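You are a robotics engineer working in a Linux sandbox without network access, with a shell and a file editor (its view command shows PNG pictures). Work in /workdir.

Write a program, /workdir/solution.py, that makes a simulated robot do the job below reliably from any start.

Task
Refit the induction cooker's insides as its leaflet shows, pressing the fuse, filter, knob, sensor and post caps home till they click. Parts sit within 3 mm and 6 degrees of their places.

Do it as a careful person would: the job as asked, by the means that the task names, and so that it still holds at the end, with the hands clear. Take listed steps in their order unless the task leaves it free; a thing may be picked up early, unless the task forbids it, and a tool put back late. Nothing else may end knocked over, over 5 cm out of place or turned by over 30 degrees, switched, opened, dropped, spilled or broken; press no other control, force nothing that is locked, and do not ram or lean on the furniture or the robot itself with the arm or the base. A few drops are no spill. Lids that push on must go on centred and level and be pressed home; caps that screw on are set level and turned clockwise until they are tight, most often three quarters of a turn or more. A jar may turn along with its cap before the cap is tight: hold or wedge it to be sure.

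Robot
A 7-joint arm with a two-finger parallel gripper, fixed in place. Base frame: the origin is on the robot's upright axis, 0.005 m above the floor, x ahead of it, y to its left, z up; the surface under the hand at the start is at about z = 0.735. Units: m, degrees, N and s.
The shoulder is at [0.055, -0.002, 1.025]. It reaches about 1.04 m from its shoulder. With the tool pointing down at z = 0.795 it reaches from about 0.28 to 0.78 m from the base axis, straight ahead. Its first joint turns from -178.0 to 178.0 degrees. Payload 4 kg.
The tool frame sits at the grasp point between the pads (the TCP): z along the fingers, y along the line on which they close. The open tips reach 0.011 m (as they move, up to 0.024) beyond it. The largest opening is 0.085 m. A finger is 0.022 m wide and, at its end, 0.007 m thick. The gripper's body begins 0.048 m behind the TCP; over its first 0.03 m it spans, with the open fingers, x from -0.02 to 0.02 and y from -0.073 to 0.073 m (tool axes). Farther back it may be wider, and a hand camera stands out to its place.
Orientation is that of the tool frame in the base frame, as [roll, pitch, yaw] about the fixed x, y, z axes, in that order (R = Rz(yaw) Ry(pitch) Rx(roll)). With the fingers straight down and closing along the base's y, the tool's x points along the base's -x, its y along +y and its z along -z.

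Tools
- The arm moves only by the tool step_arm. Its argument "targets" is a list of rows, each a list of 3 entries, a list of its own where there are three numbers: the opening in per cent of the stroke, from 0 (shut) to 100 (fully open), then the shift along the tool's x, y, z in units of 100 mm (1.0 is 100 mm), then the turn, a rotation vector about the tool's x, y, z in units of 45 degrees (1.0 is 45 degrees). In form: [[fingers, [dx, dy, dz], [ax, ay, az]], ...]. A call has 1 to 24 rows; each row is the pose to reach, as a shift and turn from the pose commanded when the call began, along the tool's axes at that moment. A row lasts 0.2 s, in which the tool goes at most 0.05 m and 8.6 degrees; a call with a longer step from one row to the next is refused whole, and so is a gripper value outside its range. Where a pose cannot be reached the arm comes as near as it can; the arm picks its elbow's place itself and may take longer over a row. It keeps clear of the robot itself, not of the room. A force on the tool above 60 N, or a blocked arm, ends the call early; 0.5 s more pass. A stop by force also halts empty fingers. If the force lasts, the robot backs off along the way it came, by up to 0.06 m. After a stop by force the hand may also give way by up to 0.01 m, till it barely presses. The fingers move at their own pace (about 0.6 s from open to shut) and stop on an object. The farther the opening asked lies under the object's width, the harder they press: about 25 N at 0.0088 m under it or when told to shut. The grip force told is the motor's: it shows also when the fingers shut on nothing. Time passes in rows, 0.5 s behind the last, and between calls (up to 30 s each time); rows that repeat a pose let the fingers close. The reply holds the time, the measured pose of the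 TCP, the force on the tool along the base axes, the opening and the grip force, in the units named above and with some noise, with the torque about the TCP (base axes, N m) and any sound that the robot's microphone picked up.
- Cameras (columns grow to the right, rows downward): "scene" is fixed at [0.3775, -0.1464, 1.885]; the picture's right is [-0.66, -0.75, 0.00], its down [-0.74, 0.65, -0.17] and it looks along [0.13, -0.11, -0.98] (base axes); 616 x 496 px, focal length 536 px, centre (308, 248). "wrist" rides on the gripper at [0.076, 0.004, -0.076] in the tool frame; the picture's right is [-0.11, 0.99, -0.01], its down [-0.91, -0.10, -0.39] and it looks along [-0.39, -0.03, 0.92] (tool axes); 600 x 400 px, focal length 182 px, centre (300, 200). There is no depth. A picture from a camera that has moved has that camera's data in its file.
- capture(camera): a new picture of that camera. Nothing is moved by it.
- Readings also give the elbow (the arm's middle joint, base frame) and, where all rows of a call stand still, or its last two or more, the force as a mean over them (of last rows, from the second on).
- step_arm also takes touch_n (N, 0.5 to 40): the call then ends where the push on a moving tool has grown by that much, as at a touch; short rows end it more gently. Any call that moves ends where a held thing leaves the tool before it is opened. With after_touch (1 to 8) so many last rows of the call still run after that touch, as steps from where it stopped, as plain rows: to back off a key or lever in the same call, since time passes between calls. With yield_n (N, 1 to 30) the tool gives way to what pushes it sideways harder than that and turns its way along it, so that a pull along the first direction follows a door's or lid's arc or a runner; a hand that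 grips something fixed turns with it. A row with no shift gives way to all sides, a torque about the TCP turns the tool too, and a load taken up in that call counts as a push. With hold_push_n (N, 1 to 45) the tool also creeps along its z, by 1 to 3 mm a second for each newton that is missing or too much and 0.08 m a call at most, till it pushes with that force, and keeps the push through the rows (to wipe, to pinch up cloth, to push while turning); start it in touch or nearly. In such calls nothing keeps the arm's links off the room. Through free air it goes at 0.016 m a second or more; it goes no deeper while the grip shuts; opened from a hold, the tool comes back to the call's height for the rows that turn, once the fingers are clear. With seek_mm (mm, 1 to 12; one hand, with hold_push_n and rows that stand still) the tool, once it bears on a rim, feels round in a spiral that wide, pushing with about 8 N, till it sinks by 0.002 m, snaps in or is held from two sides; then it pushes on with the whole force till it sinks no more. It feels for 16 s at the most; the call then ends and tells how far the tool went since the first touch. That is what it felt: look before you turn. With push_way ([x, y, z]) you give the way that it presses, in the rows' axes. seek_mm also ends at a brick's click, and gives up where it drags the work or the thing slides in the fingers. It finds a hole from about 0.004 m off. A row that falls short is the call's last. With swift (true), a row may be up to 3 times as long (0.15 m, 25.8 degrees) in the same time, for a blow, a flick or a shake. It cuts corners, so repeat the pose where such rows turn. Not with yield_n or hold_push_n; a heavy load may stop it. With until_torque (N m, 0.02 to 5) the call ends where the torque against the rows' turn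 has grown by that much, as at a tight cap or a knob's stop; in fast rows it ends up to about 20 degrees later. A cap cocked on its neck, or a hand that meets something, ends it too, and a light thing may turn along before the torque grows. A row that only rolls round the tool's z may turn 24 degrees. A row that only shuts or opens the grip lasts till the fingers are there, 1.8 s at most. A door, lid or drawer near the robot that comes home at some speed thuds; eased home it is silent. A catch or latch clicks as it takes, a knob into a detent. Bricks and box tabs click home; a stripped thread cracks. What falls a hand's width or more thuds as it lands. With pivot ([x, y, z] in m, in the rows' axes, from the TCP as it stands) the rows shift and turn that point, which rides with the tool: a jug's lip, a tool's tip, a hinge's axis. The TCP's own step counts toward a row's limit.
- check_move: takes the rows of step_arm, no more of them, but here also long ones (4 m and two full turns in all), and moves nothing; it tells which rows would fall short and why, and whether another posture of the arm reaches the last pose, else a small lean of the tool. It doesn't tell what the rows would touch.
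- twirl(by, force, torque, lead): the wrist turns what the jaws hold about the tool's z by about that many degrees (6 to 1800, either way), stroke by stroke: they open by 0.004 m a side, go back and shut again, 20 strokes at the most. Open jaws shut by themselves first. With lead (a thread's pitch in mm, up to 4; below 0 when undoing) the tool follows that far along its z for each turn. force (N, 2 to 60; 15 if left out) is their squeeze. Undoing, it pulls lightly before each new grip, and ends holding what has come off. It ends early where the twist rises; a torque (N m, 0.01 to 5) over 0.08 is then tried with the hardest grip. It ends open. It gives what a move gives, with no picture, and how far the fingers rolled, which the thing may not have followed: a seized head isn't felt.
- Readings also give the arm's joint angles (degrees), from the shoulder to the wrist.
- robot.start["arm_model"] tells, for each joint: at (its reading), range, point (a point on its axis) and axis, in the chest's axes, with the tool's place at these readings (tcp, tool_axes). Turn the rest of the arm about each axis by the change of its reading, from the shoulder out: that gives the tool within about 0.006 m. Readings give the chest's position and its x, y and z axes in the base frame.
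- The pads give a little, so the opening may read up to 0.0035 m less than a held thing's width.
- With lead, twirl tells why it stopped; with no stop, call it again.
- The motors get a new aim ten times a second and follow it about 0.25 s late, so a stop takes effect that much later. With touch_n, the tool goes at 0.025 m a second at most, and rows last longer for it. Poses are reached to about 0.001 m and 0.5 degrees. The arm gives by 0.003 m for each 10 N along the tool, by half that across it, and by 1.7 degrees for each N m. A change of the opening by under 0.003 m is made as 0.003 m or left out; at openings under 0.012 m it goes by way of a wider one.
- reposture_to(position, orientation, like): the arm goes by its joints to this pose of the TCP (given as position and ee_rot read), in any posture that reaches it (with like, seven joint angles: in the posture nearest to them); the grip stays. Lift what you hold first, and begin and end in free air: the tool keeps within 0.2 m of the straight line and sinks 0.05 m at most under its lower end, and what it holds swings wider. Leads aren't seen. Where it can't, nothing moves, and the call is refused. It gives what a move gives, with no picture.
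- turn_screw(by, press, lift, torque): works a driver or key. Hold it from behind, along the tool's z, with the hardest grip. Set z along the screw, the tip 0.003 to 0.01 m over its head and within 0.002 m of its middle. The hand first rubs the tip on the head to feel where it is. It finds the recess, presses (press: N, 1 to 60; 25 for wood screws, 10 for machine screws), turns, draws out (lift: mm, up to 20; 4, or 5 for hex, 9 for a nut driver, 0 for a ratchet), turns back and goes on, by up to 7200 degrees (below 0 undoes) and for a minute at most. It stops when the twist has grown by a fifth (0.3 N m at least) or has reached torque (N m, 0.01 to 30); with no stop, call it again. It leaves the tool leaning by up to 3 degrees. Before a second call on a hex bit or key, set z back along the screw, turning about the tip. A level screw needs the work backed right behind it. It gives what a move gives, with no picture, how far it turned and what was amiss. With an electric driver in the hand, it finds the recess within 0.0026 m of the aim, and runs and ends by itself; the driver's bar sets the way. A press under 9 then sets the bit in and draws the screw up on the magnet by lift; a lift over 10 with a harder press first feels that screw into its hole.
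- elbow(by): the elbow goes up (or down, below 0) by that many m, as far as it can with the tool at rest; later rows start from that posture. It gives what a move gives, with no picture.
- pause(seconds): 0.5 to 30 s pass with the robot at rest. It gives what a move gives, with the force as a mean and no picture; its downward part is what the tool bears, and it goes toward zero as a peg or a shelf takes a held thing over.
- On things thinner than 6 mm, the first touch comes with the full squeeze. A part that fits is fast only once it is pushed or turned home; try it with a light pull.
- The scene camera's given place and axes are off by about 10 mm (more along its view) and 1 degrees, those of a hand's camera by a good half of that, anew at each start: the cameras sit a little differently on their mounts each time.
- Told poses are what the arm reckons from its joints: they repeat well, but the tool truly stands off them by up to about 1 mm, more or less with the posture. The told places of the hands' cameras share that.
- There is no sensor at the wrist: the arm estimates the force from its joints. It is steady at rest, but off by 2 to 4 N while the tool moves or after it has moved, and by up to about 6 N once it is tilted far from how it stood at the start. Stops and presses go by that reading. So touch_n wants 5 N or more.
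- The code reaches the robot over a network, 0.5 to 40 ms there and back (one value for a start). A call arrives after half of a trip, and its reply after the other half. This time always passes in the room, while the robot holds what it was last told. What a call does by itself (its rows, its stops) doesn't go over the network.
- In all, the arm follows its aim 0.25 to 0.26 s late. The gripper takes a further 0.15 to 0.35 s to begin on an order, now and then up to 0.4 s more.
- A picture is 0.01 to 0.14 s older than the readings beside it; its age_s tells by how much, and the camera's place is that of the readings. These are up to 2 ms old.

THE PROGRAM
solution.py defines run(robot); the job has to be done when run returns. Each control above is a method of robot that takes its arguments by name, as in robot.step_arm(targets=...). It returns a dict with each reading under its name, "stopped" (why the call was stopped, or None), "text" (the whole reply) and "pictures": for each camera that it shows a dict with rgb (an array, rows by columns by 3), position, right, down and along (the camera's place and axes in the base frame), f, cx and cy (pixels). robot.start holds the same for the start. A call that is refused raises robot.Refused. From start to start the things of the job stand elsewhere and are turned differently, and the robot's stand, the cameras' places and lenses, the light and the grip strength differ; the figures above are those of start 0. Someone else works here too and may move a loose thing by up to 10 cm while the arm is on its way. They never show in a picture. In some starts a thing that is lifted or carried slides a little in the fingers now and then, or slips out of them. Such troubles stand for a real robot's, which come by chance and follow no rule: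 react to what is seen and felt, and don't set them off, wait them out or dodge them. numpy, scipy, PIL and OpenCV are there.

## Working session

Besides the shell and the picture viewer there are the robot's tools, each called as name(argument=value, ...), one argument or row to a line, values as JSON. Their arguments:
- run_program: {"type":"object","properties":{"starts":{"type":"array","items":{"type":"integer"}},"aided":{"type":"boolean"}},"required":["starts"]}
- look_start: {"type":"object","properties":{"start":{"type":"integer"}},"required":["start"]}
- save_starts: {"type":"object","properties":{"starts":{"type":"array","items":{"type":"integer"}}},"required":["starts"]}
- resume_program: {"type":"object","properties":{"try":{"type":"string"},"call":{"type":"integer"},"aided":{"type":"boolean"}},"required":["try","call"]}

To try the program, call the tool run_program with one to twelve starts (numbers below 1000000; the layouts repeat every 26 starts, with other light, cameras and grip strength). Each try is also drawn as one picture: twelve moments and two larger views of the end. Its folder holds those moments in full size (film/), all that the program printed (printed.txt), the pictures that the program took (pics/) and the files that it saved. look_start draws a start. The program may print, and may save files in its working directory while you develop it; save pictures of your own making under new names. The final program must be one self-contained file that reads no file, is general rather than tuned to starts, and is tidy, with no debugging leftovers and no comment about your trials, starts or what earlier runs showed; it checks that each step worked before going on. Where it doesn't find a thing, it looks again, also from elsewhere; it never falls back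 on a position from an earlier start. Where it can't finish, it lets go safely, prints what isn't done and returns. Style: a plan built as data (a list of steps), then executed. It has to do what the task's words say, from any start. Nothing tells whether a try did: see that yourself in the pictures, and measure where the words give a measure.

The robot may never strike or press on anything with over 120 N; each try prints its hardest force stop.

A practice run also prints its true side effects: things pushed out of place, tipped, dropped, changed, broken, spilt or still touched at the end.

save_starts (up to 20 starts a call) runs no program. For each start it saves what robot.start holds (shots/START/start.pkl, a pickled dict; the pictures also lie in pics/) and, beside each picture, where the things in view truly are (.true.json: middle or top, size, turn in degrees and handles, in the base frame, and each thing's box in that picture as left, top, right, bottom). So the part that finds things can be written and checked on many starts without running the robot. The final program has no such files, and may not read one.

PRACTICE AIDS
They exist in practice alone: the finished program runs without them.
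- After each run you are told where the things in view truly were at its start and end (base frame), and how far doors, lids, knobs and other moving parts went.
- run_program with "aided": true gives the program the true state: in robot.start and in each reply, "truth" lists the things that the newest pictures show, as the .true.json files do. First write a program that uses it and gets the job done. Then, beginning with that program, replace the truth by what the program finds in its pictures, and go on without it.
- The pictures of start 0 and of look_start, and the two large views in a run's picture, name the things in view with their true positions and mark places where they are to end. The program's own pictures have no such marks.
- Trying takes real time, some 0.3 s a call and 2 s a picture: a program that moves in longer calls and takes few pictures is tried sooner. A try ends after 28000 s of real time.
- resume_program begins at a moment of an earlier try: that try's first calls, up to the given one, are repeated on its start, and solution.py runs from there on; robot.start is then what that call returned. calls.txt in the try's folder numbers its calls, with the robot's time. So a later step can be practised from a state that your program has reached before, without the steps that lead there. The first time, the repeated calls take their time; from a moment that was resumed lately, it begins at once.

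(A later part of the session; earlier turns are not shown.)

```bash
cd /workdir && sed -n 1061,1500p solution.py
```

```text
        count = max(count + 1, int(count * excess))


class Arm:
    """The robot's controls, in terms of tool poses in the base frame."""

    def __init__(self, robot):
        self.robot = robot
        self.clicked = False
        self.read(robot.start)
        self.asked, self.unloaded = self.opening, self.force

    def read(self, reply):
        self.pose = pose(np.array(reply["position"]) * 1000)
        self.pose[:3, :3] = Rotation.from_euler("xyz", reply["ee_rot"], degrees=True).as_matrix()
        self.opening = float(np.clip(reply["gripper_width"] * 1000, 0, STROKE))
        self.force, self.joints = np.array(reply["wrist_force"]), reply["joint angles"]
        self.stopped = reply.get("stopped")
        heard = str(reply.get("heard"))
        self.clicked = self.clicked + heard.count("snap") + heard.count("click") > heard.count("pop")

    @property
    def polar(self):
        here = polar(self.pose)
        here[3] = self.joints[6] + wrap(here[3] - self.joints[6])
        return here

    @property
    def is_twisted(self):
        return self.joints[5] < 0 or abs(self.joints[4]) > 90 or abs(self.joints[2]) > 70

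    def follow(self, poses, **options):
        """Go through the poses, a row each; False if something stopped the arm."""
        for first in range(0, len(poses), 24):
            steps = [inv(self.pose) @ T for T in poses[first:first + 24]]
            rows = [[100 * self.asked / STROKE, (s[:3, 3] / 100).tolist(), (turn_of(s) / 45).tolist()] for s in steps]
            self.read(self.robot.step_arm(targets=rows, **options))
            if self.stopped or norm((self.pose - poses[first:first + 24][-1])[:3, 3]) > 15:
                return False
        return True

    def line(self, goal, pace, rest=0, **options):
        """Go straight to the goal at so many mm a row, then rest for some rows."""
        step = inv(self.pose) @ goal
        count = int(max(norm(step[:3, 3]) / pace, norm(turn_of(step)) / 6)) + 1
        poses = [self.pose @ pose(step[:3, 3] * t, turn_of(step) * t) for t in np.arange(1, count + 1) / count]
        return self.follow(poses + [goal] * rest, **options)

    def lower(self, goal):
        """Go down past a pose till the hand or its load touches; gives the height left over that pose."""
        self.pause()
        self.unloaded = self.force
        self.line(raised(goal, -6.5), 1.2, touch_n=8)
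        self.pause()
        height = self.pose[2, 3] - goal[2, 3]
        self.ease()
        return height

    def land(self, goal, way):
        """Lower the tool, and again while it comes down off its aim along a level way; gives the height left."""
        height = self.lower(goal)
        for _ in range(4):
            if abs((self.pose - goal)[:3, 3] @ way) > 0.35 and height > 3.3 and not self.clicked:
                self.line(raised(goal, height + 4), 3)
                height = self.lower(goal)
        return height

    def ease(self):
        """Take most of the push off what the hand bears on."""
        load = self.force[2] - self.unloaded[2]
        if load > 4:
            self.line(shifted(self.pose, (load - 3) * give(self.pose)), 4)

    def push(self, force, rub=0):
        """Push straight down, straining to and fro along the pads by so much."""
        along, way = at(yaw=heading(self.pose[:, 0]))[:3, 0], -unit(give(self.pose))
        swings = np.r_[np.zeros(7), np.sin(np.linspace(0, 2 * np.pi, 16 if rub else 0))]
        self.follow([shifted(self.pose, rub * swing * along) for swing in swings],
                    hold_push_n=force, push_way=(way @ self.pose[:3, :3]).tolist())

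    def press(self, forces, rub=0, floor=0):
        """Push with one force after another till something clicks or the tool sinks to a floor; True if it does."""
        for force in forces:
            if not self.clicked and self.pose[2, 3] > floor:
                self.push(force, rub)
        sunk = self.pose[2, 3] <= floor
        self.ease()
        return self.clicked or sunk

    def rock_out(self, pivot, by):
        """Go up by so much while rocking about the x axis of a pose."""
        rocked = (pivot @ turned(x=8 * np.sin(phase)) @ inv(pivot) for phase in np.linspace(0, 8 * np.pi, 48))
        self.follow([raised(T @ self.pose, height) for T, height in zip(rocked, np.linspace(2, by, 48))])

    def set_opening(self, opening):
        self.asked = float(np.clip(opening, 0, STROKE))
        self.follow([self.pose] * 2)

    def pause(self):
        self.read(self.robot.pause(seconds=0.5))

    def reposture(self, goal):
        """Go to a pose in free air with the elbow up."""
        angles = Rotation.from_matrix(goal[:3, :3]).as_euler("xyz", degrees=True)
        self.read(self.robot.reposture_to(position=(goal[:3, 3] / 1000).tolist(), orientation=angles.tolist(),
                                          like=[polar(goal)[0], 18, 0, 88, 0, 74, 0]))


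# ---------------------------------------------------------------- what stands on the table

# A hold: the tool's pose in the part's frame, the width it grips, the opening on the way there, and how awkward it is.
Hold = namedtuple("Hold", "tool width opening cost")
LARGEST_FIRST = (COIL, POWER_BOARD, DISPLAY, FAN, FILTER, FUSE, HEAT_SINK, KNOB, SLEEVE, CAP, SENSOR)
ON_SIDE = [turned(y=90), turned(y=-90), turned(x=90), turned(x=-90)]


def rests(kind, scale):
    """The ways in which a kind of part can lie, upright first."""
    turns = [np.eye(4)]
    if kind.weight == 1 and kind is not FUSE:
        turns += ON_SIDE[::4 if kind.period < 180 else 2] + [turned(x=180)] * (kind is not SLEEVE)
    return [resting(kind, scale, turn) for turn in turns]


def symmetries(kind):
    rolls = (0, -10, 10, -18, 18, -21, 21, -24, 24) if kind is FUSE else (0,)
    return [at(yaw=yaw) @ turned(x=roll) for roll in rolls for yaw in range(0, 360, kind.period)]


def plain_stances(grip):
    """Ways for the pads to stand on a grip, as (height, lean, shift along them, depth), no lower than it allows."""
    for lean in range(-60, 61, 6):
        sine = abs(np.sin(np.radians(lean)))
        along = max(0, 11 - 2 / (sine + 1e-6))
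        if abs(lean) >= grip.lean:
            yield grip.z + (11 - along) * sine, lean, np.sign(lean) * along, 0


@lru_cache(None)
def holds(kind, scale, fallen):
    """The holds on a kind of part, the handiest first; one that has fallen may be taken from any side."""
    found, part = [], Body(kind, np.eye(4), scale)
    for grip in kind.grips:
        extra = 12 * (grip.width != kind.grips[0].width)
        grip = Grip(*np.multiply(grip, (scale, scale, scale, 1, scale, 1)))
        stances = [(*stance, margin, extra + cost)
                   for stance in plain_stances(grip) for margin, cost in ((10, 0), (7, 45))]
        if fallen and kind.weight == 1:
            stances += [(max(grip.z + 2, part.middle[2]), lean, along, depth, 6, extra + 60 + abs(along) - 2 * depth)
                        for lean, along, depth in grid(range(-180, 180, 15), (-7, 0, 7), (0, 2.5, 5))]
        for height, lean, along, depth, margin, cost in stances:
            cost += abs(lean) + 100 * (kind is FUSE and lean < 0)  # a low camera would see the fuse end on
            tools = [at(grip.x, grip.y, height, grip.yaw + flip) @ turned(x=180) @ turned(y=lean)
                     @ at(along, 0, depth - fingertip(grip.width)) for flip in (-90, 90)]
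            found += [Hold(tool, grip.width, grip.width + margin, cost) for tool in tools
                      if hand(tool, round(grip.width + margin)).gap(part, 2) > 0.7]
    return sorted(found, key=lambda hold: hold.cost)


def squared_up(where, hold, kind):
    """A part's pose in the tool frame once the closing pads have centred it and laid its faces flat."""
    if kind.period != ROUND and kind is not COIL:
        tip = at(z=fingertip(hold.width))
        where = tip @ turned(*np.degrees(np.cross((where @ hold.tool)[:3, 1], (0, 1, 0)))) @ inv(tip) @ where
    return shifted(where, (0, -apply(where @ hold.tool, fingertip(hold.width) * UP)[1], 0))


class Bench:
    """The things on the table as they were last seen: the cooker, the loose parts and the fixtures."""

    def __init__(self):
        self.table, self.scale, self.strength = 740, 1.0, STRENGTH
        self.cooker, self.loose, self.fixtures = [], [], []
        self.decoys, self.snags = [], []
        self.ground = None  # a line round all things as they first stood: within it there is table

    @property
    def leaflets(self):
        return [b for b in self.fixtures if b.kind is LEAFLET]

    def others(self, *bodies):
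        return [b for b in self.cooker + self.loose + self.fixtures if b not in bodies]

    def seat(self, step):
        host = next(b for b in self.cooker if b.kind is step.host)
        return host.pose @ at(*step.seat[:3, 3] * self.scale)

    def seats(self, step):
        return [self.seat(step) @ turn for turn in symmetries(step.kind)]

    def missing(self, kind):
        return sum(step.kind is kind for step in PLAN) - sum(b.kind is kind for b in self.others())

    def whole_cooker(self):
        """The cooker as one body, in its own frame."""
        back = inv(self.cooker[0].frame)
        solids = [solid for b in self.cooker for solid in moved(back @ b.frame, *b.shape.solids)]
        return Body(CHASSIS._replace(shape=Shape(solids)), np.eye(4), self.scale)

    def sight_cooker(self, view, held):
        """Correct the cooker's pose from a picture, also if it was moved far; False if it is not to be seen there."""
        chassis, others = self.cooker[0], held + self.loose
        fits = [fit(self.cooker, [view], (3, 3, 0.5, 0.02, 0.02, 1), others)]
        if fits[0].support < 0.43:
            search = Search([view], others + self.fixtures)
            finds = search.find(self.whole_cooker(), partial(disc, chassis.foot, 160), 3)
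            fits += [Fit(find.body.pose @ inv(chassis.pose), find.support - 0.05) for find in finds[:1]]
        move, support = max(fits, key=lambda trial: trial.support)
        if support > 0.33:
            for body in self.cooker:
                body.pose = move @ body.pose
        return support > 0.33

    def surfaces(self, area, step):
        """The spots of an area, each lifted onto the cooker where that stands."""
        spots = area(step)
        for body in self.cooker:
            spots[:, 2] = np.maximum(spots[:, 2], plumb(body, spots[:, :2])[0])
        return spots

    def doubt(self, part, expected, views):
        """How much better than usual so many views have to show a part at this pose: clutter and print deceive."""
        clutter = (0.3 * any(part.is_near(b, 3) for b in self.cooker)
                   + 0.5 * any(part.is_near(b, 12) for b in self.leaflets))
        return (part.kind.doubt + 0.1 * (not part.is_level) + 0.04 * (1 - part.pose[:, 2] @ expected.pose[:, 2])
                + clutter / views / part.kind.weight + 0.03 * max(0, self.table - 3 - part.foot[2]))

    def candidates(self, search, expected, area, any_way_up, count, finds=()):
        """What pictures show in an area of a part like the expected one, the best first."""
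        guises = rests(expected.kind, self.scale)[:None if any_way_up else 1]
        if expected.kind is FUSE:
            guises = [resting(LOADED_CRADLE, self.scale)] + guises * any_way_up
        area = partial(self.surfaces, area) if any_way_up else area
        finds = chain(finds, *(search.find(guise, area, count) for guise in guises))
        return best_first(find._replace(score=find.score - self.doubt(find.body, expected, len(search.views)))
                          for find in finds if not any(map(find.body.overlaps, search.known)))

    def mark_ground(self):
        points = np.vstack([apply(body.frame, body.shape.sparse) for body in self.others()])
        self.ground = cv2.convexHull(np.float32(points[points[:, 2] < self.table + 15, :2]))

    def adopt(self, body):
        if body.kind is LOADED_CRADLE:
            self.fixtures.append(Body(CRADLE, body.pose, self.scale))
            body = Body(FUSE, body.pose @ at(z=FUSE_HEIGHT * self.scale), self.scale)
        self.loose.append(body)
        return body

    def forget(self, part):
        self.loose.remove(part)
        if part.kind is FUSE:
            self.fixtures = [b for b in self.fixtures if not (b.kind is CRADLE and b.is_near(part, 2))]

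    def letdowns(self, part):
        """How often a part was sought in vain at this spot."""
        return sum(norm(part.middle - spot) < 20 for spot in self.decoys)

    def sightings(self, search, kind, any_way_up=False):
        """What a picture shows of a kind of part anywhere on the table, the likeliest first."""
        area = partial(sector, self.table)
        finds = self.candidates(search, resting(kind, self.scale), area, any_way_up, 30 // kind.weight)
        return best_first(find._replace(score=find.score - 0.15 * self.letdowns(find.body)) for find in finds)

    def survey(self, view):
        """Adopt the missing parts that a picture shows well enough."""
        search = Search([view], self.others())
        for kind in filter(self.missing, LARGEST_FIRST):
            for find in self.sightings(search, kind):
                if self.missing(kind) and find.score > 1 and not any(map(find.body.overlaps, search.known)):
                    self.adopt(find.body)
                    search.add(find.body)

    def review(self, view):
        """Find those parts anew that a picture no longer shows where they were; the latest is left to a close look."""
        for part in self.loose[:-1]:
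            if Search([view], self.others(part)).judge(part, part.play).score < 0.6:
                self.forget(part)
        self.survey(view)

    def sight_leaflet(self, view, least=0.85):
        """Take the leaflet's pose from a picture that shows it well enough."""
        find = leaflet_in(view, self.table)
        if find.score > least and not any(map(find.body.overlaps, self.cooker)):
            self.fixtures = [b for b in self.fixtures if b.kind is not LEAFLET] + [find.body]

    def room(self, view, *ignored):
        """A function that tells how far points on the table are from anything but the ignored bodies."""
        xs = ys = np.arange(-1200, 1200, 4)
        cells, backdrop = grid(xs, ys, [self.table]), Backdrop(view, self.others())
        pixels = project(view.camera(), cells).reshape(len(ys), -1, 2)
        strange = norm(sample(backdrop.unexplained, pixels) * (0.6, 1, 1), axis=2) > 0.2
        taken = strange & (sample(backdrop.background, pixels)[..., 3] > 9e4) | ~view.shows(pixels)
        taken = cv2.morphologyEx(np.uint8(taken), cv2.MORPH_OPEN, np.ones((3, 3)))
        for body in self.others(*ignored):
            cv2.fillConvexPoly(taken, cv2.convexHull(np.int32((body.corners[:, :2] - xs[0]) / 4)), 1)
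        distances = 4 * cv2.distanceTransform(1 - taken, cv2.DIST_L2, 3)
        return lambda points: sample(distances, (points[..., :2] - xs[0]) / 4)

    def rate(self, hold, part, where):
        """The cost of having a hold on a part at this pose."""
        tool = where @ hold.tool
        if max(stretch(tool), stretch(raised(tool, 40)) - 5) > REACH or tool[2, 2] > -0.42 or abs(tool[2, 1]) > 0.6:
            return np.inf
        hands = [hand(tool, round(opening)) for opening in (hold.width, hold.opening)]
        if min(h.foot[2] for h in hands) < self.table + 0.8:
            return np.inf
        room = min(h.gap(b, 20) - 12 if b.kind is LEAFLET else h.gap(b, 8) for h in hands for b in self.others(part))
        if room < 0.7:
            return np.inf
        _, _, _, roll, _, inward = polar(tool)
        overload = max(0, strain(tool, part.kind.weight * self.scale ** 3) - self.strength)
        snags = sum(norm((tool - T)[:3, 3]) < 25 and norm(turn_of(inv(T) @ tool)) < 20 for T in self.snags)
        twist = abs(roll) / 40 + 2 * max(0, abs(roll) - 160) + max(0, inward) + 150 * abs(tool[2, 1])
        reach = max(0, stretch(tool) - 680) / 3 + max(0, 380 - stretch(tool))
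        return 40 / room + 8 * snags ** 2 + 30 * overload + twist + reach

    def best_pose(self, hold, part, poses):
        return min(((self.rate(hold, part, T), T) for T in poses), key=lambda choice: choice[0], default=(np.inf, None))

    def choose(self, part, options, goal_lists):
        """The best hold that serves both where the part lies and at a goal, and the first list that has such a goal.

        The frame of a symmetric part is turned to suit that hold.
        """
        starts = [part.pose @ T for T in symmetries(part.kind)]
        here = lru_cache(None)(lambda k: self.best_pose(options[k], part, starts))
        for goals in filter(None, goal_lists):
            least, best = np.inf, None
            for k, hold in enumerate(options):
                if hold.cost + 10 < least and hold.cost + here(k)[0] + 5 < least:
                    cost = hold.cost + here(k)[0] + self.best_pose(hold, part, goals)[0]
                    if cost < least:
                        least, best = cost, k
            if best is not None:
                part.pose = here(best)[1]
                return options[best], goals
        return None, None

    def pressing(self, part, tool):
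        """The pose of the shut hand on top of a part: upright if it can be, and turned little from this tool pose."""
        choices = []
        for lean in range(-42, 43, 6):
            tip = turned(x=180) @ turned(y=lean) @ at(11 * np.sign(lean), 0, -fingertip(0))
            for turn in range(-180, 180, 180 if part.kind is FUSE else 30):
                top = at(*part.middle[:2], part.corners[:, 2].max(), heading(tool[:, 0]) + turn)
                choices.append((self.rate(Hold(tip, 0, 0, 0), part, top) + abs(lean) + abs(turn) / 10, top @ tip))
        cost, goal = min(choices, key=lambda choice: choice[0])
        if cost == np.inf:
            raise Trouble(f"the fingers cannot get at the {part.kind.name}")
        return goal

    def laid(self, rest, room):
        """For each turn about the upright, a good pose on the bare table for a part that rests so."""
        spots = sector(self.table, 10, (380, 820))
        inland = np.array([cv2.pointPolygonTest(self.ground, (x, y), True) for x, y, _ in spots])
        spots, inland = spots[inland > 15], inland[inland > 15]
        radii = norm((spots - SHOULDER)[:, :2], axis=1)
        effort = ((radii - 540) / 25) ** 2 + norm(spots - self.cooker[0].foot, axis=1) / 30 + 400 / inland
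        cells, poses = disc(rest.foot, rest.radius, 10), []
        footprint = np.vstack([cells[plumb(rest, cells[:, :2])[0] > 0], apply(rest.frame, rest.shape.sparse[::3])])
        for yaw in range(0, 360, 15):
            clear = room(spots[:, None] + apply(at(yaw=yaw), footprint)).min(1)
            best = np.argmin(effort + 600 / np.clip(clear - 4, 1e-3, 100))
            if clear[best] > 6:
                turns = range(0, 1 if rest.is_upright else 360, max(rest.kind.period, 90))
                poses += [at(*spots[best], yaw) @ rest.pose @ at(yaw=turn) for turn in turns]
        return poses

    def graded(self, part, poses, goals, fallen=False):
        """Lists of those poses from which a part goes on to one of the goals, the easiest first."""
        onward = [(hold.cost + self.best_pose(hold, part, goals)[0], hold)
                  for hold in holds(part.kind, self.scale, fallen)]
        costs = [min([np.inf] + [cost + self.rate(hold, part, T) for cost, hold in onward if cost < np.inf])
                 for T in poses]
        return [[T for T, cost in zip(poses, costs) if cost < limit] for limit in (50, 70, 100, 150, np.inf)]

    def layings(self, step, part, view):
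        """Lists of poses on the table for a part; the more easily it goes on from there to its seat, the earlier."""
        standing, *lying = rests(part.kind, self.scale)
        upright = self.laid(standing, self.room(view, part))
        direct = self.graded(part, upright, self.seats(step))
        yield from direct
        yield from self.graded(part, upright, direct[-1])
        yield upright
        yield [raised(T, 4) for T in upright]  # the fingertips may reach a little under a part that is turned over
        elsewhere = self.room(view)
        fallen = [self.laid(rest, elsewhere) for rest in lying]
        for poses in self.graded(part, sum(fallen, []), upright[::2], True) + fallen:
            yield [raised(T, 4) for T in poses]


# ---------------------------------------------------------------- skills

HOME = from_polar(-45, 420, 1030)
PARKINGS = [from_polar(azimuth, 330, 1080) for azimuth in (-110, 35)]
TOUR = [from_polar(azimuth, 560, 930, roll) for azimuth in (-90, -65, -40, -15, 10) for roll in (-90, 90)]
# Views of the chassis: the hand's roll, lean, height over the table and distance from the middle.
CHASSIS_VIEWS = ((-160, 0, 190, 70), (-150, -25, 130, -10), (-70, 0, 130, 60),
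                 (0, 20, 140, 110), (70, 0, 130, 60), (150, -25, 130, -10))
# Close looks at a part: the hand's rolls, how far around it is sought, the score that it needs, and any way up or not.
LOOKS = (((0,), 25, 1.1, False), ((0, -75, 75), 150, 1.0, True))
NUDGES = ((0, 0), (0, 0), (1.2, 0), (-1.2, 0), (0, 1), (0, -1), (2.4, 0), (-2.4, 0))
PRESSES = (16, 26, 33, 39, 45, 45)
SLIDE_SPREAD = (0.5, 0.5, 1.2)
SIGHT_ERROR = 0.35
ATTEMPTS = 12
BORNE_OUT = 0.28


class Fitter:
    """Carries out the steps of the plan."""

    def __init__(self, robot):
        self.robot, self.arm, self.bench = robot, Arm(robot), Bench()
        self.scene, self.wrist = Camera(), Camera()
        self.step = self.held = self.hold = self.grip_support = None
        self.parking, self.aim, self.mishaps = PARKINGS[0], HOME, 0
        self.upset = False  # the step's part has been touched, so it may lie anyhow
        self.balked = False  # it would not click, so it is to be set in anew

    # ---- moving

    def in_hand(self, tool=None):
        return [self.held.posed((self.arm.pose if tool is None else tool) @ self.held.pose)] if self.held else []

    def moving(self, tool):
        opening = self.arm.opening if self.held else min(self.arm.opening, self.arm.asked)
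        return [hand(tool, round(opening)), *self.in_hand(tool)]

    def aloft(self, tool):
        """The tool pose raised till the hand and its load pass over the cooker and the parts."""
        top = max([self.bench.table] + [b.corners[:, 2].max() for b in self.bench.cooker + self.bench.loose])
        return raised(tool, max(0, top + 14 - min(b.foot[2] for b in self.moving(tool))))

    def is_free(self, tool):
        bodies, leaflets = (hand(tool, round(self.arm.asked)), *self.moving(tool)), self.bench.leaflets
        return stretch(tool) < REACH + 4 and not any(a.is_near(b, 15) for a in bodies for b in leaflets)

    def pulled_in(self, tool):
        place = polar(tool)
```

```bash
cd /workdir && sed -n 1501,1940p solution.py
```

```text
        place[1] = max(place[1], 300)
        while not self.is_free(from_polar(*place)) and place[1] > 350:
            place[1] -= 5
        return from_polar(*place)

    def move(self, goal, pace, **options):
        if not self.arm.line(goal, pace, **options):
            raise Trouble(f"the arm fell short ({self.arm.stopped})")

    def rise(self):
        goal = self.aloft(self.arm.pose)
        if goal[2, 3] > self.arm.pose[2, 3] + 4:
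            self.move(goal, 15)

    def travel(self, goal):
        """Go up, then round the robot to above the goal, clear of the leaflet."""
        self.rise()
        first, last = self.arm.polar, polar(self.pulled_in(self.aloft(goal)))
        for radius in (None, 600, 500, 400):
            stops = [first, *(np.r_[p[0], min(p[1], radius), p[2:]] for p in (first, last) if radius), last]
            poses = [T for a, b in zip(stops, stops[1:]) for T in sweep(a, b, 25 if self.held else 42)]
            if all(map(self.is_free, poses[2:])):
                break
        if not self.arm.follow([self.aloft(T) for T in poses]):
            raise Trouble(f"the arm was stopped on its way ({self.arm.stopped})")

    def straighten(self):
        """Bring the arm back into its usual posture, high up and near the robot."""
        self.rise()
        azimuth, _, _, roll, _, _ = here = self.arm.polar
        self.arm.follow(sweep(here, np.array([azimuth, *polar(HOME)[1:3], roll, 0, 0]), 42))
        for goal in (HOME, self.parking, from_polar(20, 420, 1030), from_polar(-45, 550, 1000)):
            with suppress(self.robot.Refused):
                self.arm.reposture(goal)
                break

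    # ---- looking

    def look(self):
        self.arm.pause()
        picture = self.robot.capture(camera="wrist")["pictures"]["wrist"]
        return View(picture, self.wrist, hand(self.arm.pose, self.arm.opening))

    def overview(self):
        self.travel(self.parking)
        return View(self.robot.capture(camera="scene")["pictures"]["scene"], self.scene)

    def choose_parking(self):
        """Park where the hand hides the least of the table from the fixed camera."""
        view = View(self.robot.start["pictures"]["scene"], self.scene)
        pixels = project(view.camera(), sector(self.bench.table, 30, (400, 850), (-95, 20)))
        hidden = [np.mean(view.trace(pixels, [hand(tool, STROKE)])[1] == 0) for tool in PARKINGS]
        self.parking = PARKINGS[np.argmin(np.round(hidden, 1))]

    def lookouts(self):
        """Pictures of the table: from the fixed camera, then from the hand at one place after another."""
        yield self.overview()
        for place in TOUR:
            self.travel(place)
            yield self.look()

    def calibrate(self, view, least):
        """Find the chassis in a picture and view it from all round; True if each view gives it this much support."""
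        bench = self.bench
        learn_table([view], bench.table)
        finds = Search([view]).find_any_size(CHASSIS, SIZES, partial(sector, bench.table), 16)
        if not finds or finds[0].score < 0.7:
            return False
        bench.cooker = [rough := finds[0].body]
        if not bench.leaflets:
            bench.sight_leaflet(view, 0.65)
        views = []
        for roll, lean, height, back in CHASSIS_VIEWS:
            middle = at(*rough.foot + height * UP, heading(rough.middle - SHOULDER) + roll)
            self.travel(middle @ at(-back) @ turned(x=180) @ turned(y=lean))
            views.append(self.look())
        learn_table(views, bench.table, bench.others())
        chassis, support = measure_chassis(views, partial(disc, rough.foot, 140))
        if support < least:
            return False
        bench.cooker, bench.table, bench.scale = [chassis], chassis.pose[2, 3], chassis.scale
        learn_cast(views[0], bench.others())
        return True

    def get_ready(self):
        """Measure the cameras, the table's height and the parts' size on the chassis; then find the parts."""
        bench = self.bench
        self.choose_parking()
        self.arm.reposture(HOME)
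        self.arm.asked = STROKE
        views = chain((self.overview() for _ in range(2)), self.lookouts())
        if not any(self.calibrate(view, 0.35 if tries < 2 else 0.28) for tries, view in enumerate(views)):
            raise Trouble("the chassis was not found")
        view = self.overview()
        lens_from_known(view, bench.cooker[0])
        bench.sight_leaflet(view)
        if not bench.leaflets:
            for other in self.lookouts():
                bench.sight_leaflet(other)
        learn_cast(view, bench.others())
        bench.survey(view)
        bench.mark_ground()

    def look_at(self, spot, roll=0, aside=0):
        self.arm.asked = STROKE
        if self.arm.is_twisted:
            self.straighten()
        above = at(*spot + 70 * UP, heading(spot - SHOULDER) + roll)
        self.travel(above @ at(-10 if roll and not aside else -45, aside) @ turned(x=180) @ turned(y=12))
        return self.look()

    def locate(self, kind):
        """A loose part of this kind: a known one, or else the best in new pictures; letdowns make it look further."""
        bench, finds = self.bench, []
        if known := [b for b in bench.loose if b.kind is kind]:
            return known[-1]
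        self.arm.asked, any_way_up = STROKE, self.upset or self.mishaps > 0
        for view in self.lookouts():
            finds = best_first(finds + bench.sightings(Search([view], bench.others()), kind, any_way_up))
            if finds and finds[0].score > 1 + 0.15 * len(bench.decoys):
                break
        if not finds or finds[0].score < 0.8:
            bench.decoys.clear()
            raise Trouble(f"the {kind.name} was not found")
        return bench.adopt(finds[0].body)

    def inspect(self, part):
        """Go over a loose part and find it from close by; if it may have moved or fallen, from three sides."""
        bench, views = self.bench, []
        bench.forget(part)
        for rolls, radius, least, any_way_up in LOOKS[bool(self.mishaps or self.upset or not part.is_upright):]:
            views += [self.look_at(part.foot, roll) for roll in rolls[len(views):]]
            area = partial(disc, np.r_[part.middle[:2], bench.table], radius)
            finds = bench.candidates(Search(views, bench.others()), part, area, any_way_up, 6)
            for find in finds[:1]:
                if find.score > least - 0.02 * self.mishaps and find.support > BORNE_OUT:
                    return bench.adopt(self.examine(find.body, part) if any_way_up
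                                       else right_end_up(find.body, views, bench.others()))
        bench.decoys.append(part.middle)
        raise Trouble(f"the {part.kind.name} is not where it was seen")

    def examine(self, part, expected):
        """Look at a part aslant from four sides, to tell just how it lies."""
        bench = self.bench
        views = [self.look_at(part.foot, roll, aside) for roll, aside in grid((-45, 45), (-115, 115))]
        area = partial(disc, np.r_[part.middle[:2], bench.table], 10)
        search = Search(views, bench.others())
        for find in bench.candidates(search, expected, area, True, 3, [search.judge(part, part.play)])[:1]:
            part = find.body
        return right_end_up(part, views, bench.others())

    def track_part(self, part, views):
        bench = self.bench
        part.pose = fit([part], views, part.play, bench.others(part)).move @ part.pose
        support = fit([part], views[-1:], [0.01] * 6, bench.others(part), stages=((1,),)).support
        if support < BORNE_OUT:
            raise Trouble(f"the {part.kind.name} does not lie as it was seen")

    def track_cooker(self, view):
        """Find the cooker in this view or else from elsewhere; True if it stands where it stood."""
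        chassis, tool = self.bench.cooker[0], self.arm.pose
        before = chassis.corners
        if not any(self.bench.sight_cooker(v, self.in_hand()) for v in chain([view], self.lookouts())):
            raise Trouble("the cooker was not found again")
        return self.arm.pose is tool and norm(chassis.corners - before, axis=1).max() < 6

    def track_held(self, view):
        """Follow the part as it slides in the fingers; if it hangs askew, it has to be taken anew.

        Returns its droop: a level vector toward its lower side, as long as the tilt in degrees.
        """
        tool, others, (part,) = self.arm.pose, self.bench.others(), self.in_hand()
        level = at(yaw=heading(tool[:, 1]) - 90)
        if part.kind is COIL:  # its round hub may roll between the pads
            for along, windows in ((0.01, (8, 6, 4, 3)), (0.2, (2, 1.5, 1))):
                part.pose = fit([part], [view], (along, *[0.01] * 4, 5), others, level, [windows]).move @ part.pose
        move, support = None, -1
        for sunk in (at(z=-depth) for depth in (0, 3, 6, 9)):
            trial = fit([part.posed(sunk @ part.pose)], [view], (0.01, 0.01, 2.5, 0.01, 3, 0.01), others, level)
            if trial.support > min(1.35 * support, support + 0.12):
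                move, support = trial.move @ sunk, trial.support
        slide, tilt = apply(move, part.middle) - part.middle, norm(turn_of(move))
        leeway = 1 + 0.2 * self.mishaps
        if leeway * support < 0.45 * self.grip_support or tilt > leeway * (2.5 + 130 / part.radius):
            raise Trouble(f"the {part.kind.name} has slid in the fingers")
        if norm(slide) < 2.5:  # one view cannot tell a slight shift downward from one along the pads
            across = unit(np.cross(part.middle - view.eye, tool[:3, 1]))
            likely = np.square(SLIDE_SPREAD) * across
            slide = likely * (slide @ across) / (likely @ across + SIGHT_ERROR ** 2)
        self.held.pose = inv(tool) @ shifted(part.pose, slide)
        return np.cross(turn_of(move), UP)

    # ---- handling

    def pick(self, part, hold):
        arm, bench = self.arm, self.bench
        arm.asked, self.aim = min(STROKE, hold.width + 30), part.pose @ hold.tool
        self.travel(self.aim)
        views = [self.look()]
        self.track_part(part, views)
        arm.asked = hold.opening
        self.move(raised(part.pose @ hold.tool, 26), 15)
        views.append(self.look())
        self.track_part(part, views)
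        self.move(part.pose @ hold.tool, 4, touch_n=10)
        self.track_part(part, [views[-1], self.look()])
        self.upset = True
        arm.set_opening(0)
        if not -4 < arm.opening - hold.width < 2.5:
            arm.set_opening(hold.opening)
            raise Trouble(f"the fingers did not close on the {part.kind.name}")
        bench.loose.remove(part)
        self.hold, self.held = hold, part.posed(squared_up(inv(arm.pose) @ part.pose, hold, part.kind))
        self.grip_support = fit(self.in_hand(), [self.look()], [0.3] * 6, bench.others()).support
        if part.kind is FUSE and any(part.is_near(b, 2) for b in bench.cooker):
            arm.rock_out(part.pose, 10)
        self.lift_off()

    def lift_off(self):
        """Lift the part; where the stretched arm is too weak for that, first draw it nearer."""
        arm, bench, ground = self.arm, self.bench, self.arm.pose[2, 3]
        arm.line(raised(arm.pose, 12), 4)
        for _ in range(12):
            if arm.pose[2, 3] > ground + 6:
                return
            load = strain(arm.pose, self.held.kind.weight * bench.scale ** 3)
            if load < STRENGTH - 5:
                break
            bench.strength = min(bench.strength, load - 1)
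            nearer = from_polar(*arm.polar - (0, 12, 0, 0, 0, 0))
            if any(a.is_near(b, 3) for a in self.moving(nearer) for b in bench.others()):
                break
            arm.line(nearer, 4)
        self.release()
        raise Trouble("the part could not be lifted")

    def release(self):
        """Let go of the part where it is, and draw the fingers off it."""
        (part,) = self.in_hand()
        self.arm.set_opening(self.hold.opening)
        self.held = None
        self.bench.loose.append(part)
        self.move(raised(self.arm.pose, 28), 6)

    def put_aside(self, layings):
        """Put the part down on the table, as nearly upright as the hold allows."""
        arm = self.arm
        choices = (self.bench.best_pose(self.hold, self.held, poses) for poses in layings)
        goal = next((T @ inv(self.held.pose) for cost, T in choices if cost < np.inf), None)
        if goal is None:
            raise Trouble(f"there is no room to put the {self.held.kind.name} down")
        self.travel(goal)
        self.move(raised(goal, 20), 12)
        for _ in range(3):  # the force reading is rough, so an early touch counts only if it recurs
            if arm.lower(goal) < 2:
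                break
        self.held.pose = inv(arm.pose) @ goal @ self.held.pose
        self.release()

    def fetch(self, step):
        """Take up the step's part with a hold that suits its seat, if need be after setting it down anew."""
        bench, plain = self.bench, holds(step.kind, self.bench.scale, False)
        for _ in range(5):
            part = self.inspect(self.locate(step.kind))
            if part.is_upright or part.kind is FUSE:
                hold, _ = bench.choose(part, plain, [bench.seats(step)])
                if hold:
                    return self.pick(part, hold)
            if all(bench.best_pose(hold, part, bench.seats(step))[0] == np.inf for hold in plain):
                raise Trouble(f"the hand cannot get at the seat of the {step.kind.name}")
            layings = bench.layings(step, part, self.overview())
            hold, poses = bench.choose(part, holds(part.kind, bench.scale, self.upset or not part.is_upright), layings)
            if not hold:
                bench.forget(part)
                bench.decoys.append(part.middle)
                break
            self.pick(part, hold)
            self.put_aside([poses])
        raise Trouble(f"the hand cannot get at the {step.kind.name}")

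    def set_in(self, step, goal):
        """Lower the part by touch, and push it on where it sticks; True if it has gone in."""
        arm = self.arm
        if 2.5 < (height := arm.lower(goal)) < step.entry * self.bench.scale - 1:
            arm.push(12, rub=4)
            height = arm.pose[2, 3] - goal[2, 3]
            arm.ease()
        return height < max(step.entry / 4, 4 if step.click else 2.5)

    def clip_in(self, step, goal):
        """Press the part into its clips; True if it clicks, or slides in the fingers and needs a press from above."""
        arm, seat = self.arm, self.bench.seat(step)
        arm.land(goal, seat[:3, 0])  # the end stops leave it little room lengthwise
        if arm.press(PRESSES[:4 + self.mishaps], floor=goal[2, 3] - 2.5):
            return True
        arm.rock_out(raised(seat, 2), 10)  # a straight pull would draw the board off its pins
        return False

    def insert(self, step):
        """Line the part up over its seat by sight and set it in, if need be a little to one side."""
        bench, entry = self.bench, step.entry * self.bench.scale

        def tool(height):
            return bench.seat(step) @ at(z=height) @ turn @ inv(self.held.pose)

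        for _ in range(3):
            cost, seat = bench.best_pose(self.hold, self.held, bench.seats(step))
            if cost == np.inf:
                raise Trouble("the hold does not suit the seat")
            turn, self.aim = inv(bench.seat(step)) @ seat, seat @ self.hold.tool
            self.travel(tool(entry + 12))
            self.track_held(view := self.look())
            if self.track_cooker(view):
                break
        if not any(self.arm.line(tool(entry + 7), 5, touch_n=force) for force in (10, 12, 14)):
            raise Trouble("something is in the way")
        for nudge in NUDGES:
            droop = self.track_held(view := self.look())
            if not self.track_cooker(view):
                raise Trouble("the cooker has moved")
            aside = at(yaw=heading(self.arm.pose[:, 0]))[:3, :2] @ nudge
            if step.click == CLIPPED and norm(droop) > 3:
                aside += droop / 8  # a fuse that rode on an end stop droops toward the end that has room
            self.move(shifted(tool(entry + 3), aside), 3)
            is_in = (self.clip_in if step.click == CLIPPED else self.set_in)(step, shifted(tool(0), aside))
            if self.arm.opening < 0.5 * self.hold.width:
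                raise Trouble(f"the {step.kind.name} slipped out")
            if is_in:
                return
            self.move(tool(entry + 7), 4)
        raise Trouble(f"the {step.kind.name} does not go into its seat")

    def press_home(self, part):
        """Press on the part with the shut fingertips, harder and harder, till it clicks."""
        arm, bench = self.arm, self.bench
        goal = bench.pressing(part, arm.pose)
        arm.set_opening(0)
        if norm(turn_of(inv(arm.pose) @ goal)) > 3:
            self.travel(goal)
        for rub in (0, 6):
            self.move(raised(goal, 9), 6)
            arm.lower(goal)
            arm.press(PRESSES, rub)
            arm.line(raised(arm.pose, 28), 5)
            if arm.clicked:
                return
        self.balked = True
        raise Trouble(f"the {part.kind.name} did not click")

    def find_seated(self, step, from_here):
        """The step's part, if a view shows it on its seat; one that has yet to click may sit a little higher."""
        bench, lift = self.bench, 2 if step.click and not self.arm.clicked else 0.2
        views = (self.look_at(bench.seat(step)[:3, 3], roll) for roll in (0, 70))
        for view in chain([self.look()] if from_here else [], views):
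            self.track_cooker(view)
            part = Body(step.kind, bench.seat(step), bench.scale)
            elsewhere = [b for b in bench.loose if b.kind is not step.kind or not b.is_near(part, 1)]
            search = Search([view], bench.cooker + elsewhere)
            turning = (1, 1, 1, 1, 1, 0.001 if part.period == ROUND else 1)
            close, free = (search.judge(part, np.multiply(spread, turning))
                           for spread in ((0.5, 0.5, lift, 0.01, 0.01, 0.2), 3))
            off = norm(free.body.corners - part.corners, axis=1).max()
            if (close.likeness > 0.45 and (close.support > BORNE_OUT or step.kind is CAP)
                    and (off < 3 + lift or close.support > 0.72 * free.support)):
                part.pose[:2] = close.body.pose[:2]
                bench.loose = elsewhere + [part]
                return part
        return None

    def check_seated(self, step):
        if part := self.find_seated(step, True):
            return part
        raise Trouble(f"the {step.kind.name} does not sit in its place")

    def empty_hand(self):
        """After a mishap: put down what the hand still holds, or note where it fell, and go up."""
        bench = self.bench
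        self.arm.pause()
        for part in self.in_hand():
            if self.arm.opening < 0.5 * self.hold.width:
                self.held = None
                bench.loose.append(part.posed(raised(part.pose, bench.table - part.foot[2])))
            else:
                self.put_aside(bench.layings(self.step, self.held, self.overview()))
        self.rise()

    def attempt(self, step):
        """Bring the step's part onto its seat, unless it is there already, and press it home if it clicks."""
        arm, bench = self.arm, self.bench
        self.empty_hand()
        part = self.upset and not self.balked and self.find_seated(step, False)
        self.balked = False
        if not part:
            if self.mishaps > 1:
                self.track_cooker(view := self.overview())
                bench.review(view)
            self.fetch(step)
            arm.clicked = False
            self.insert(step)
            self.release()
            part = self.check_seated(step)
        if step.click and not arm.clicked:
            self.press_home(part)
            arm.set_opening(self.hold.opening)
            part = self.check_seated(step)
        bench.loose.remove(part)
        bench.cooker.append(part)

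    def carry_out(self, step):
        self.step, self.upset, self.arm.clicked = step, False, False
        self.bench.decoys, self.bench.snags = [], []
        for self.mishaps in range(ATTEMPTS):
            self.aim = HOME
            try:
                return self.attempt(step)
            except (Trouble, self.robot.Refused) as trouble:
                print(f"Mishap: {trouble}.")
                self.bench.snags.append(self.aim)
        raise Trouble(f"the {step.kind.name} could not be fitted")

    def withdraw(self):
        with suppress(Trouble, self.robot.Refused):
            self.empty_hand()
        with suppress(Trouble, self.robot.Refused):
            self.travel(self.parking)


def run(robot):
    fitter, steps = Fitter(robot), list(PLAN)
    try:
        fitter.get_ready()
        while steps:
            fitter.carry_out(steps[0])
            steps.pop(0)
        print("All parts are fitted.")
    except Exception as trouble:  # whatever stops the job, the hand still has to let go and come away
        print(f"Stopped: {trouble}. Not done: {', '.join(step.kind.name for step in steps)}.")
    fitter.withdraw()
```

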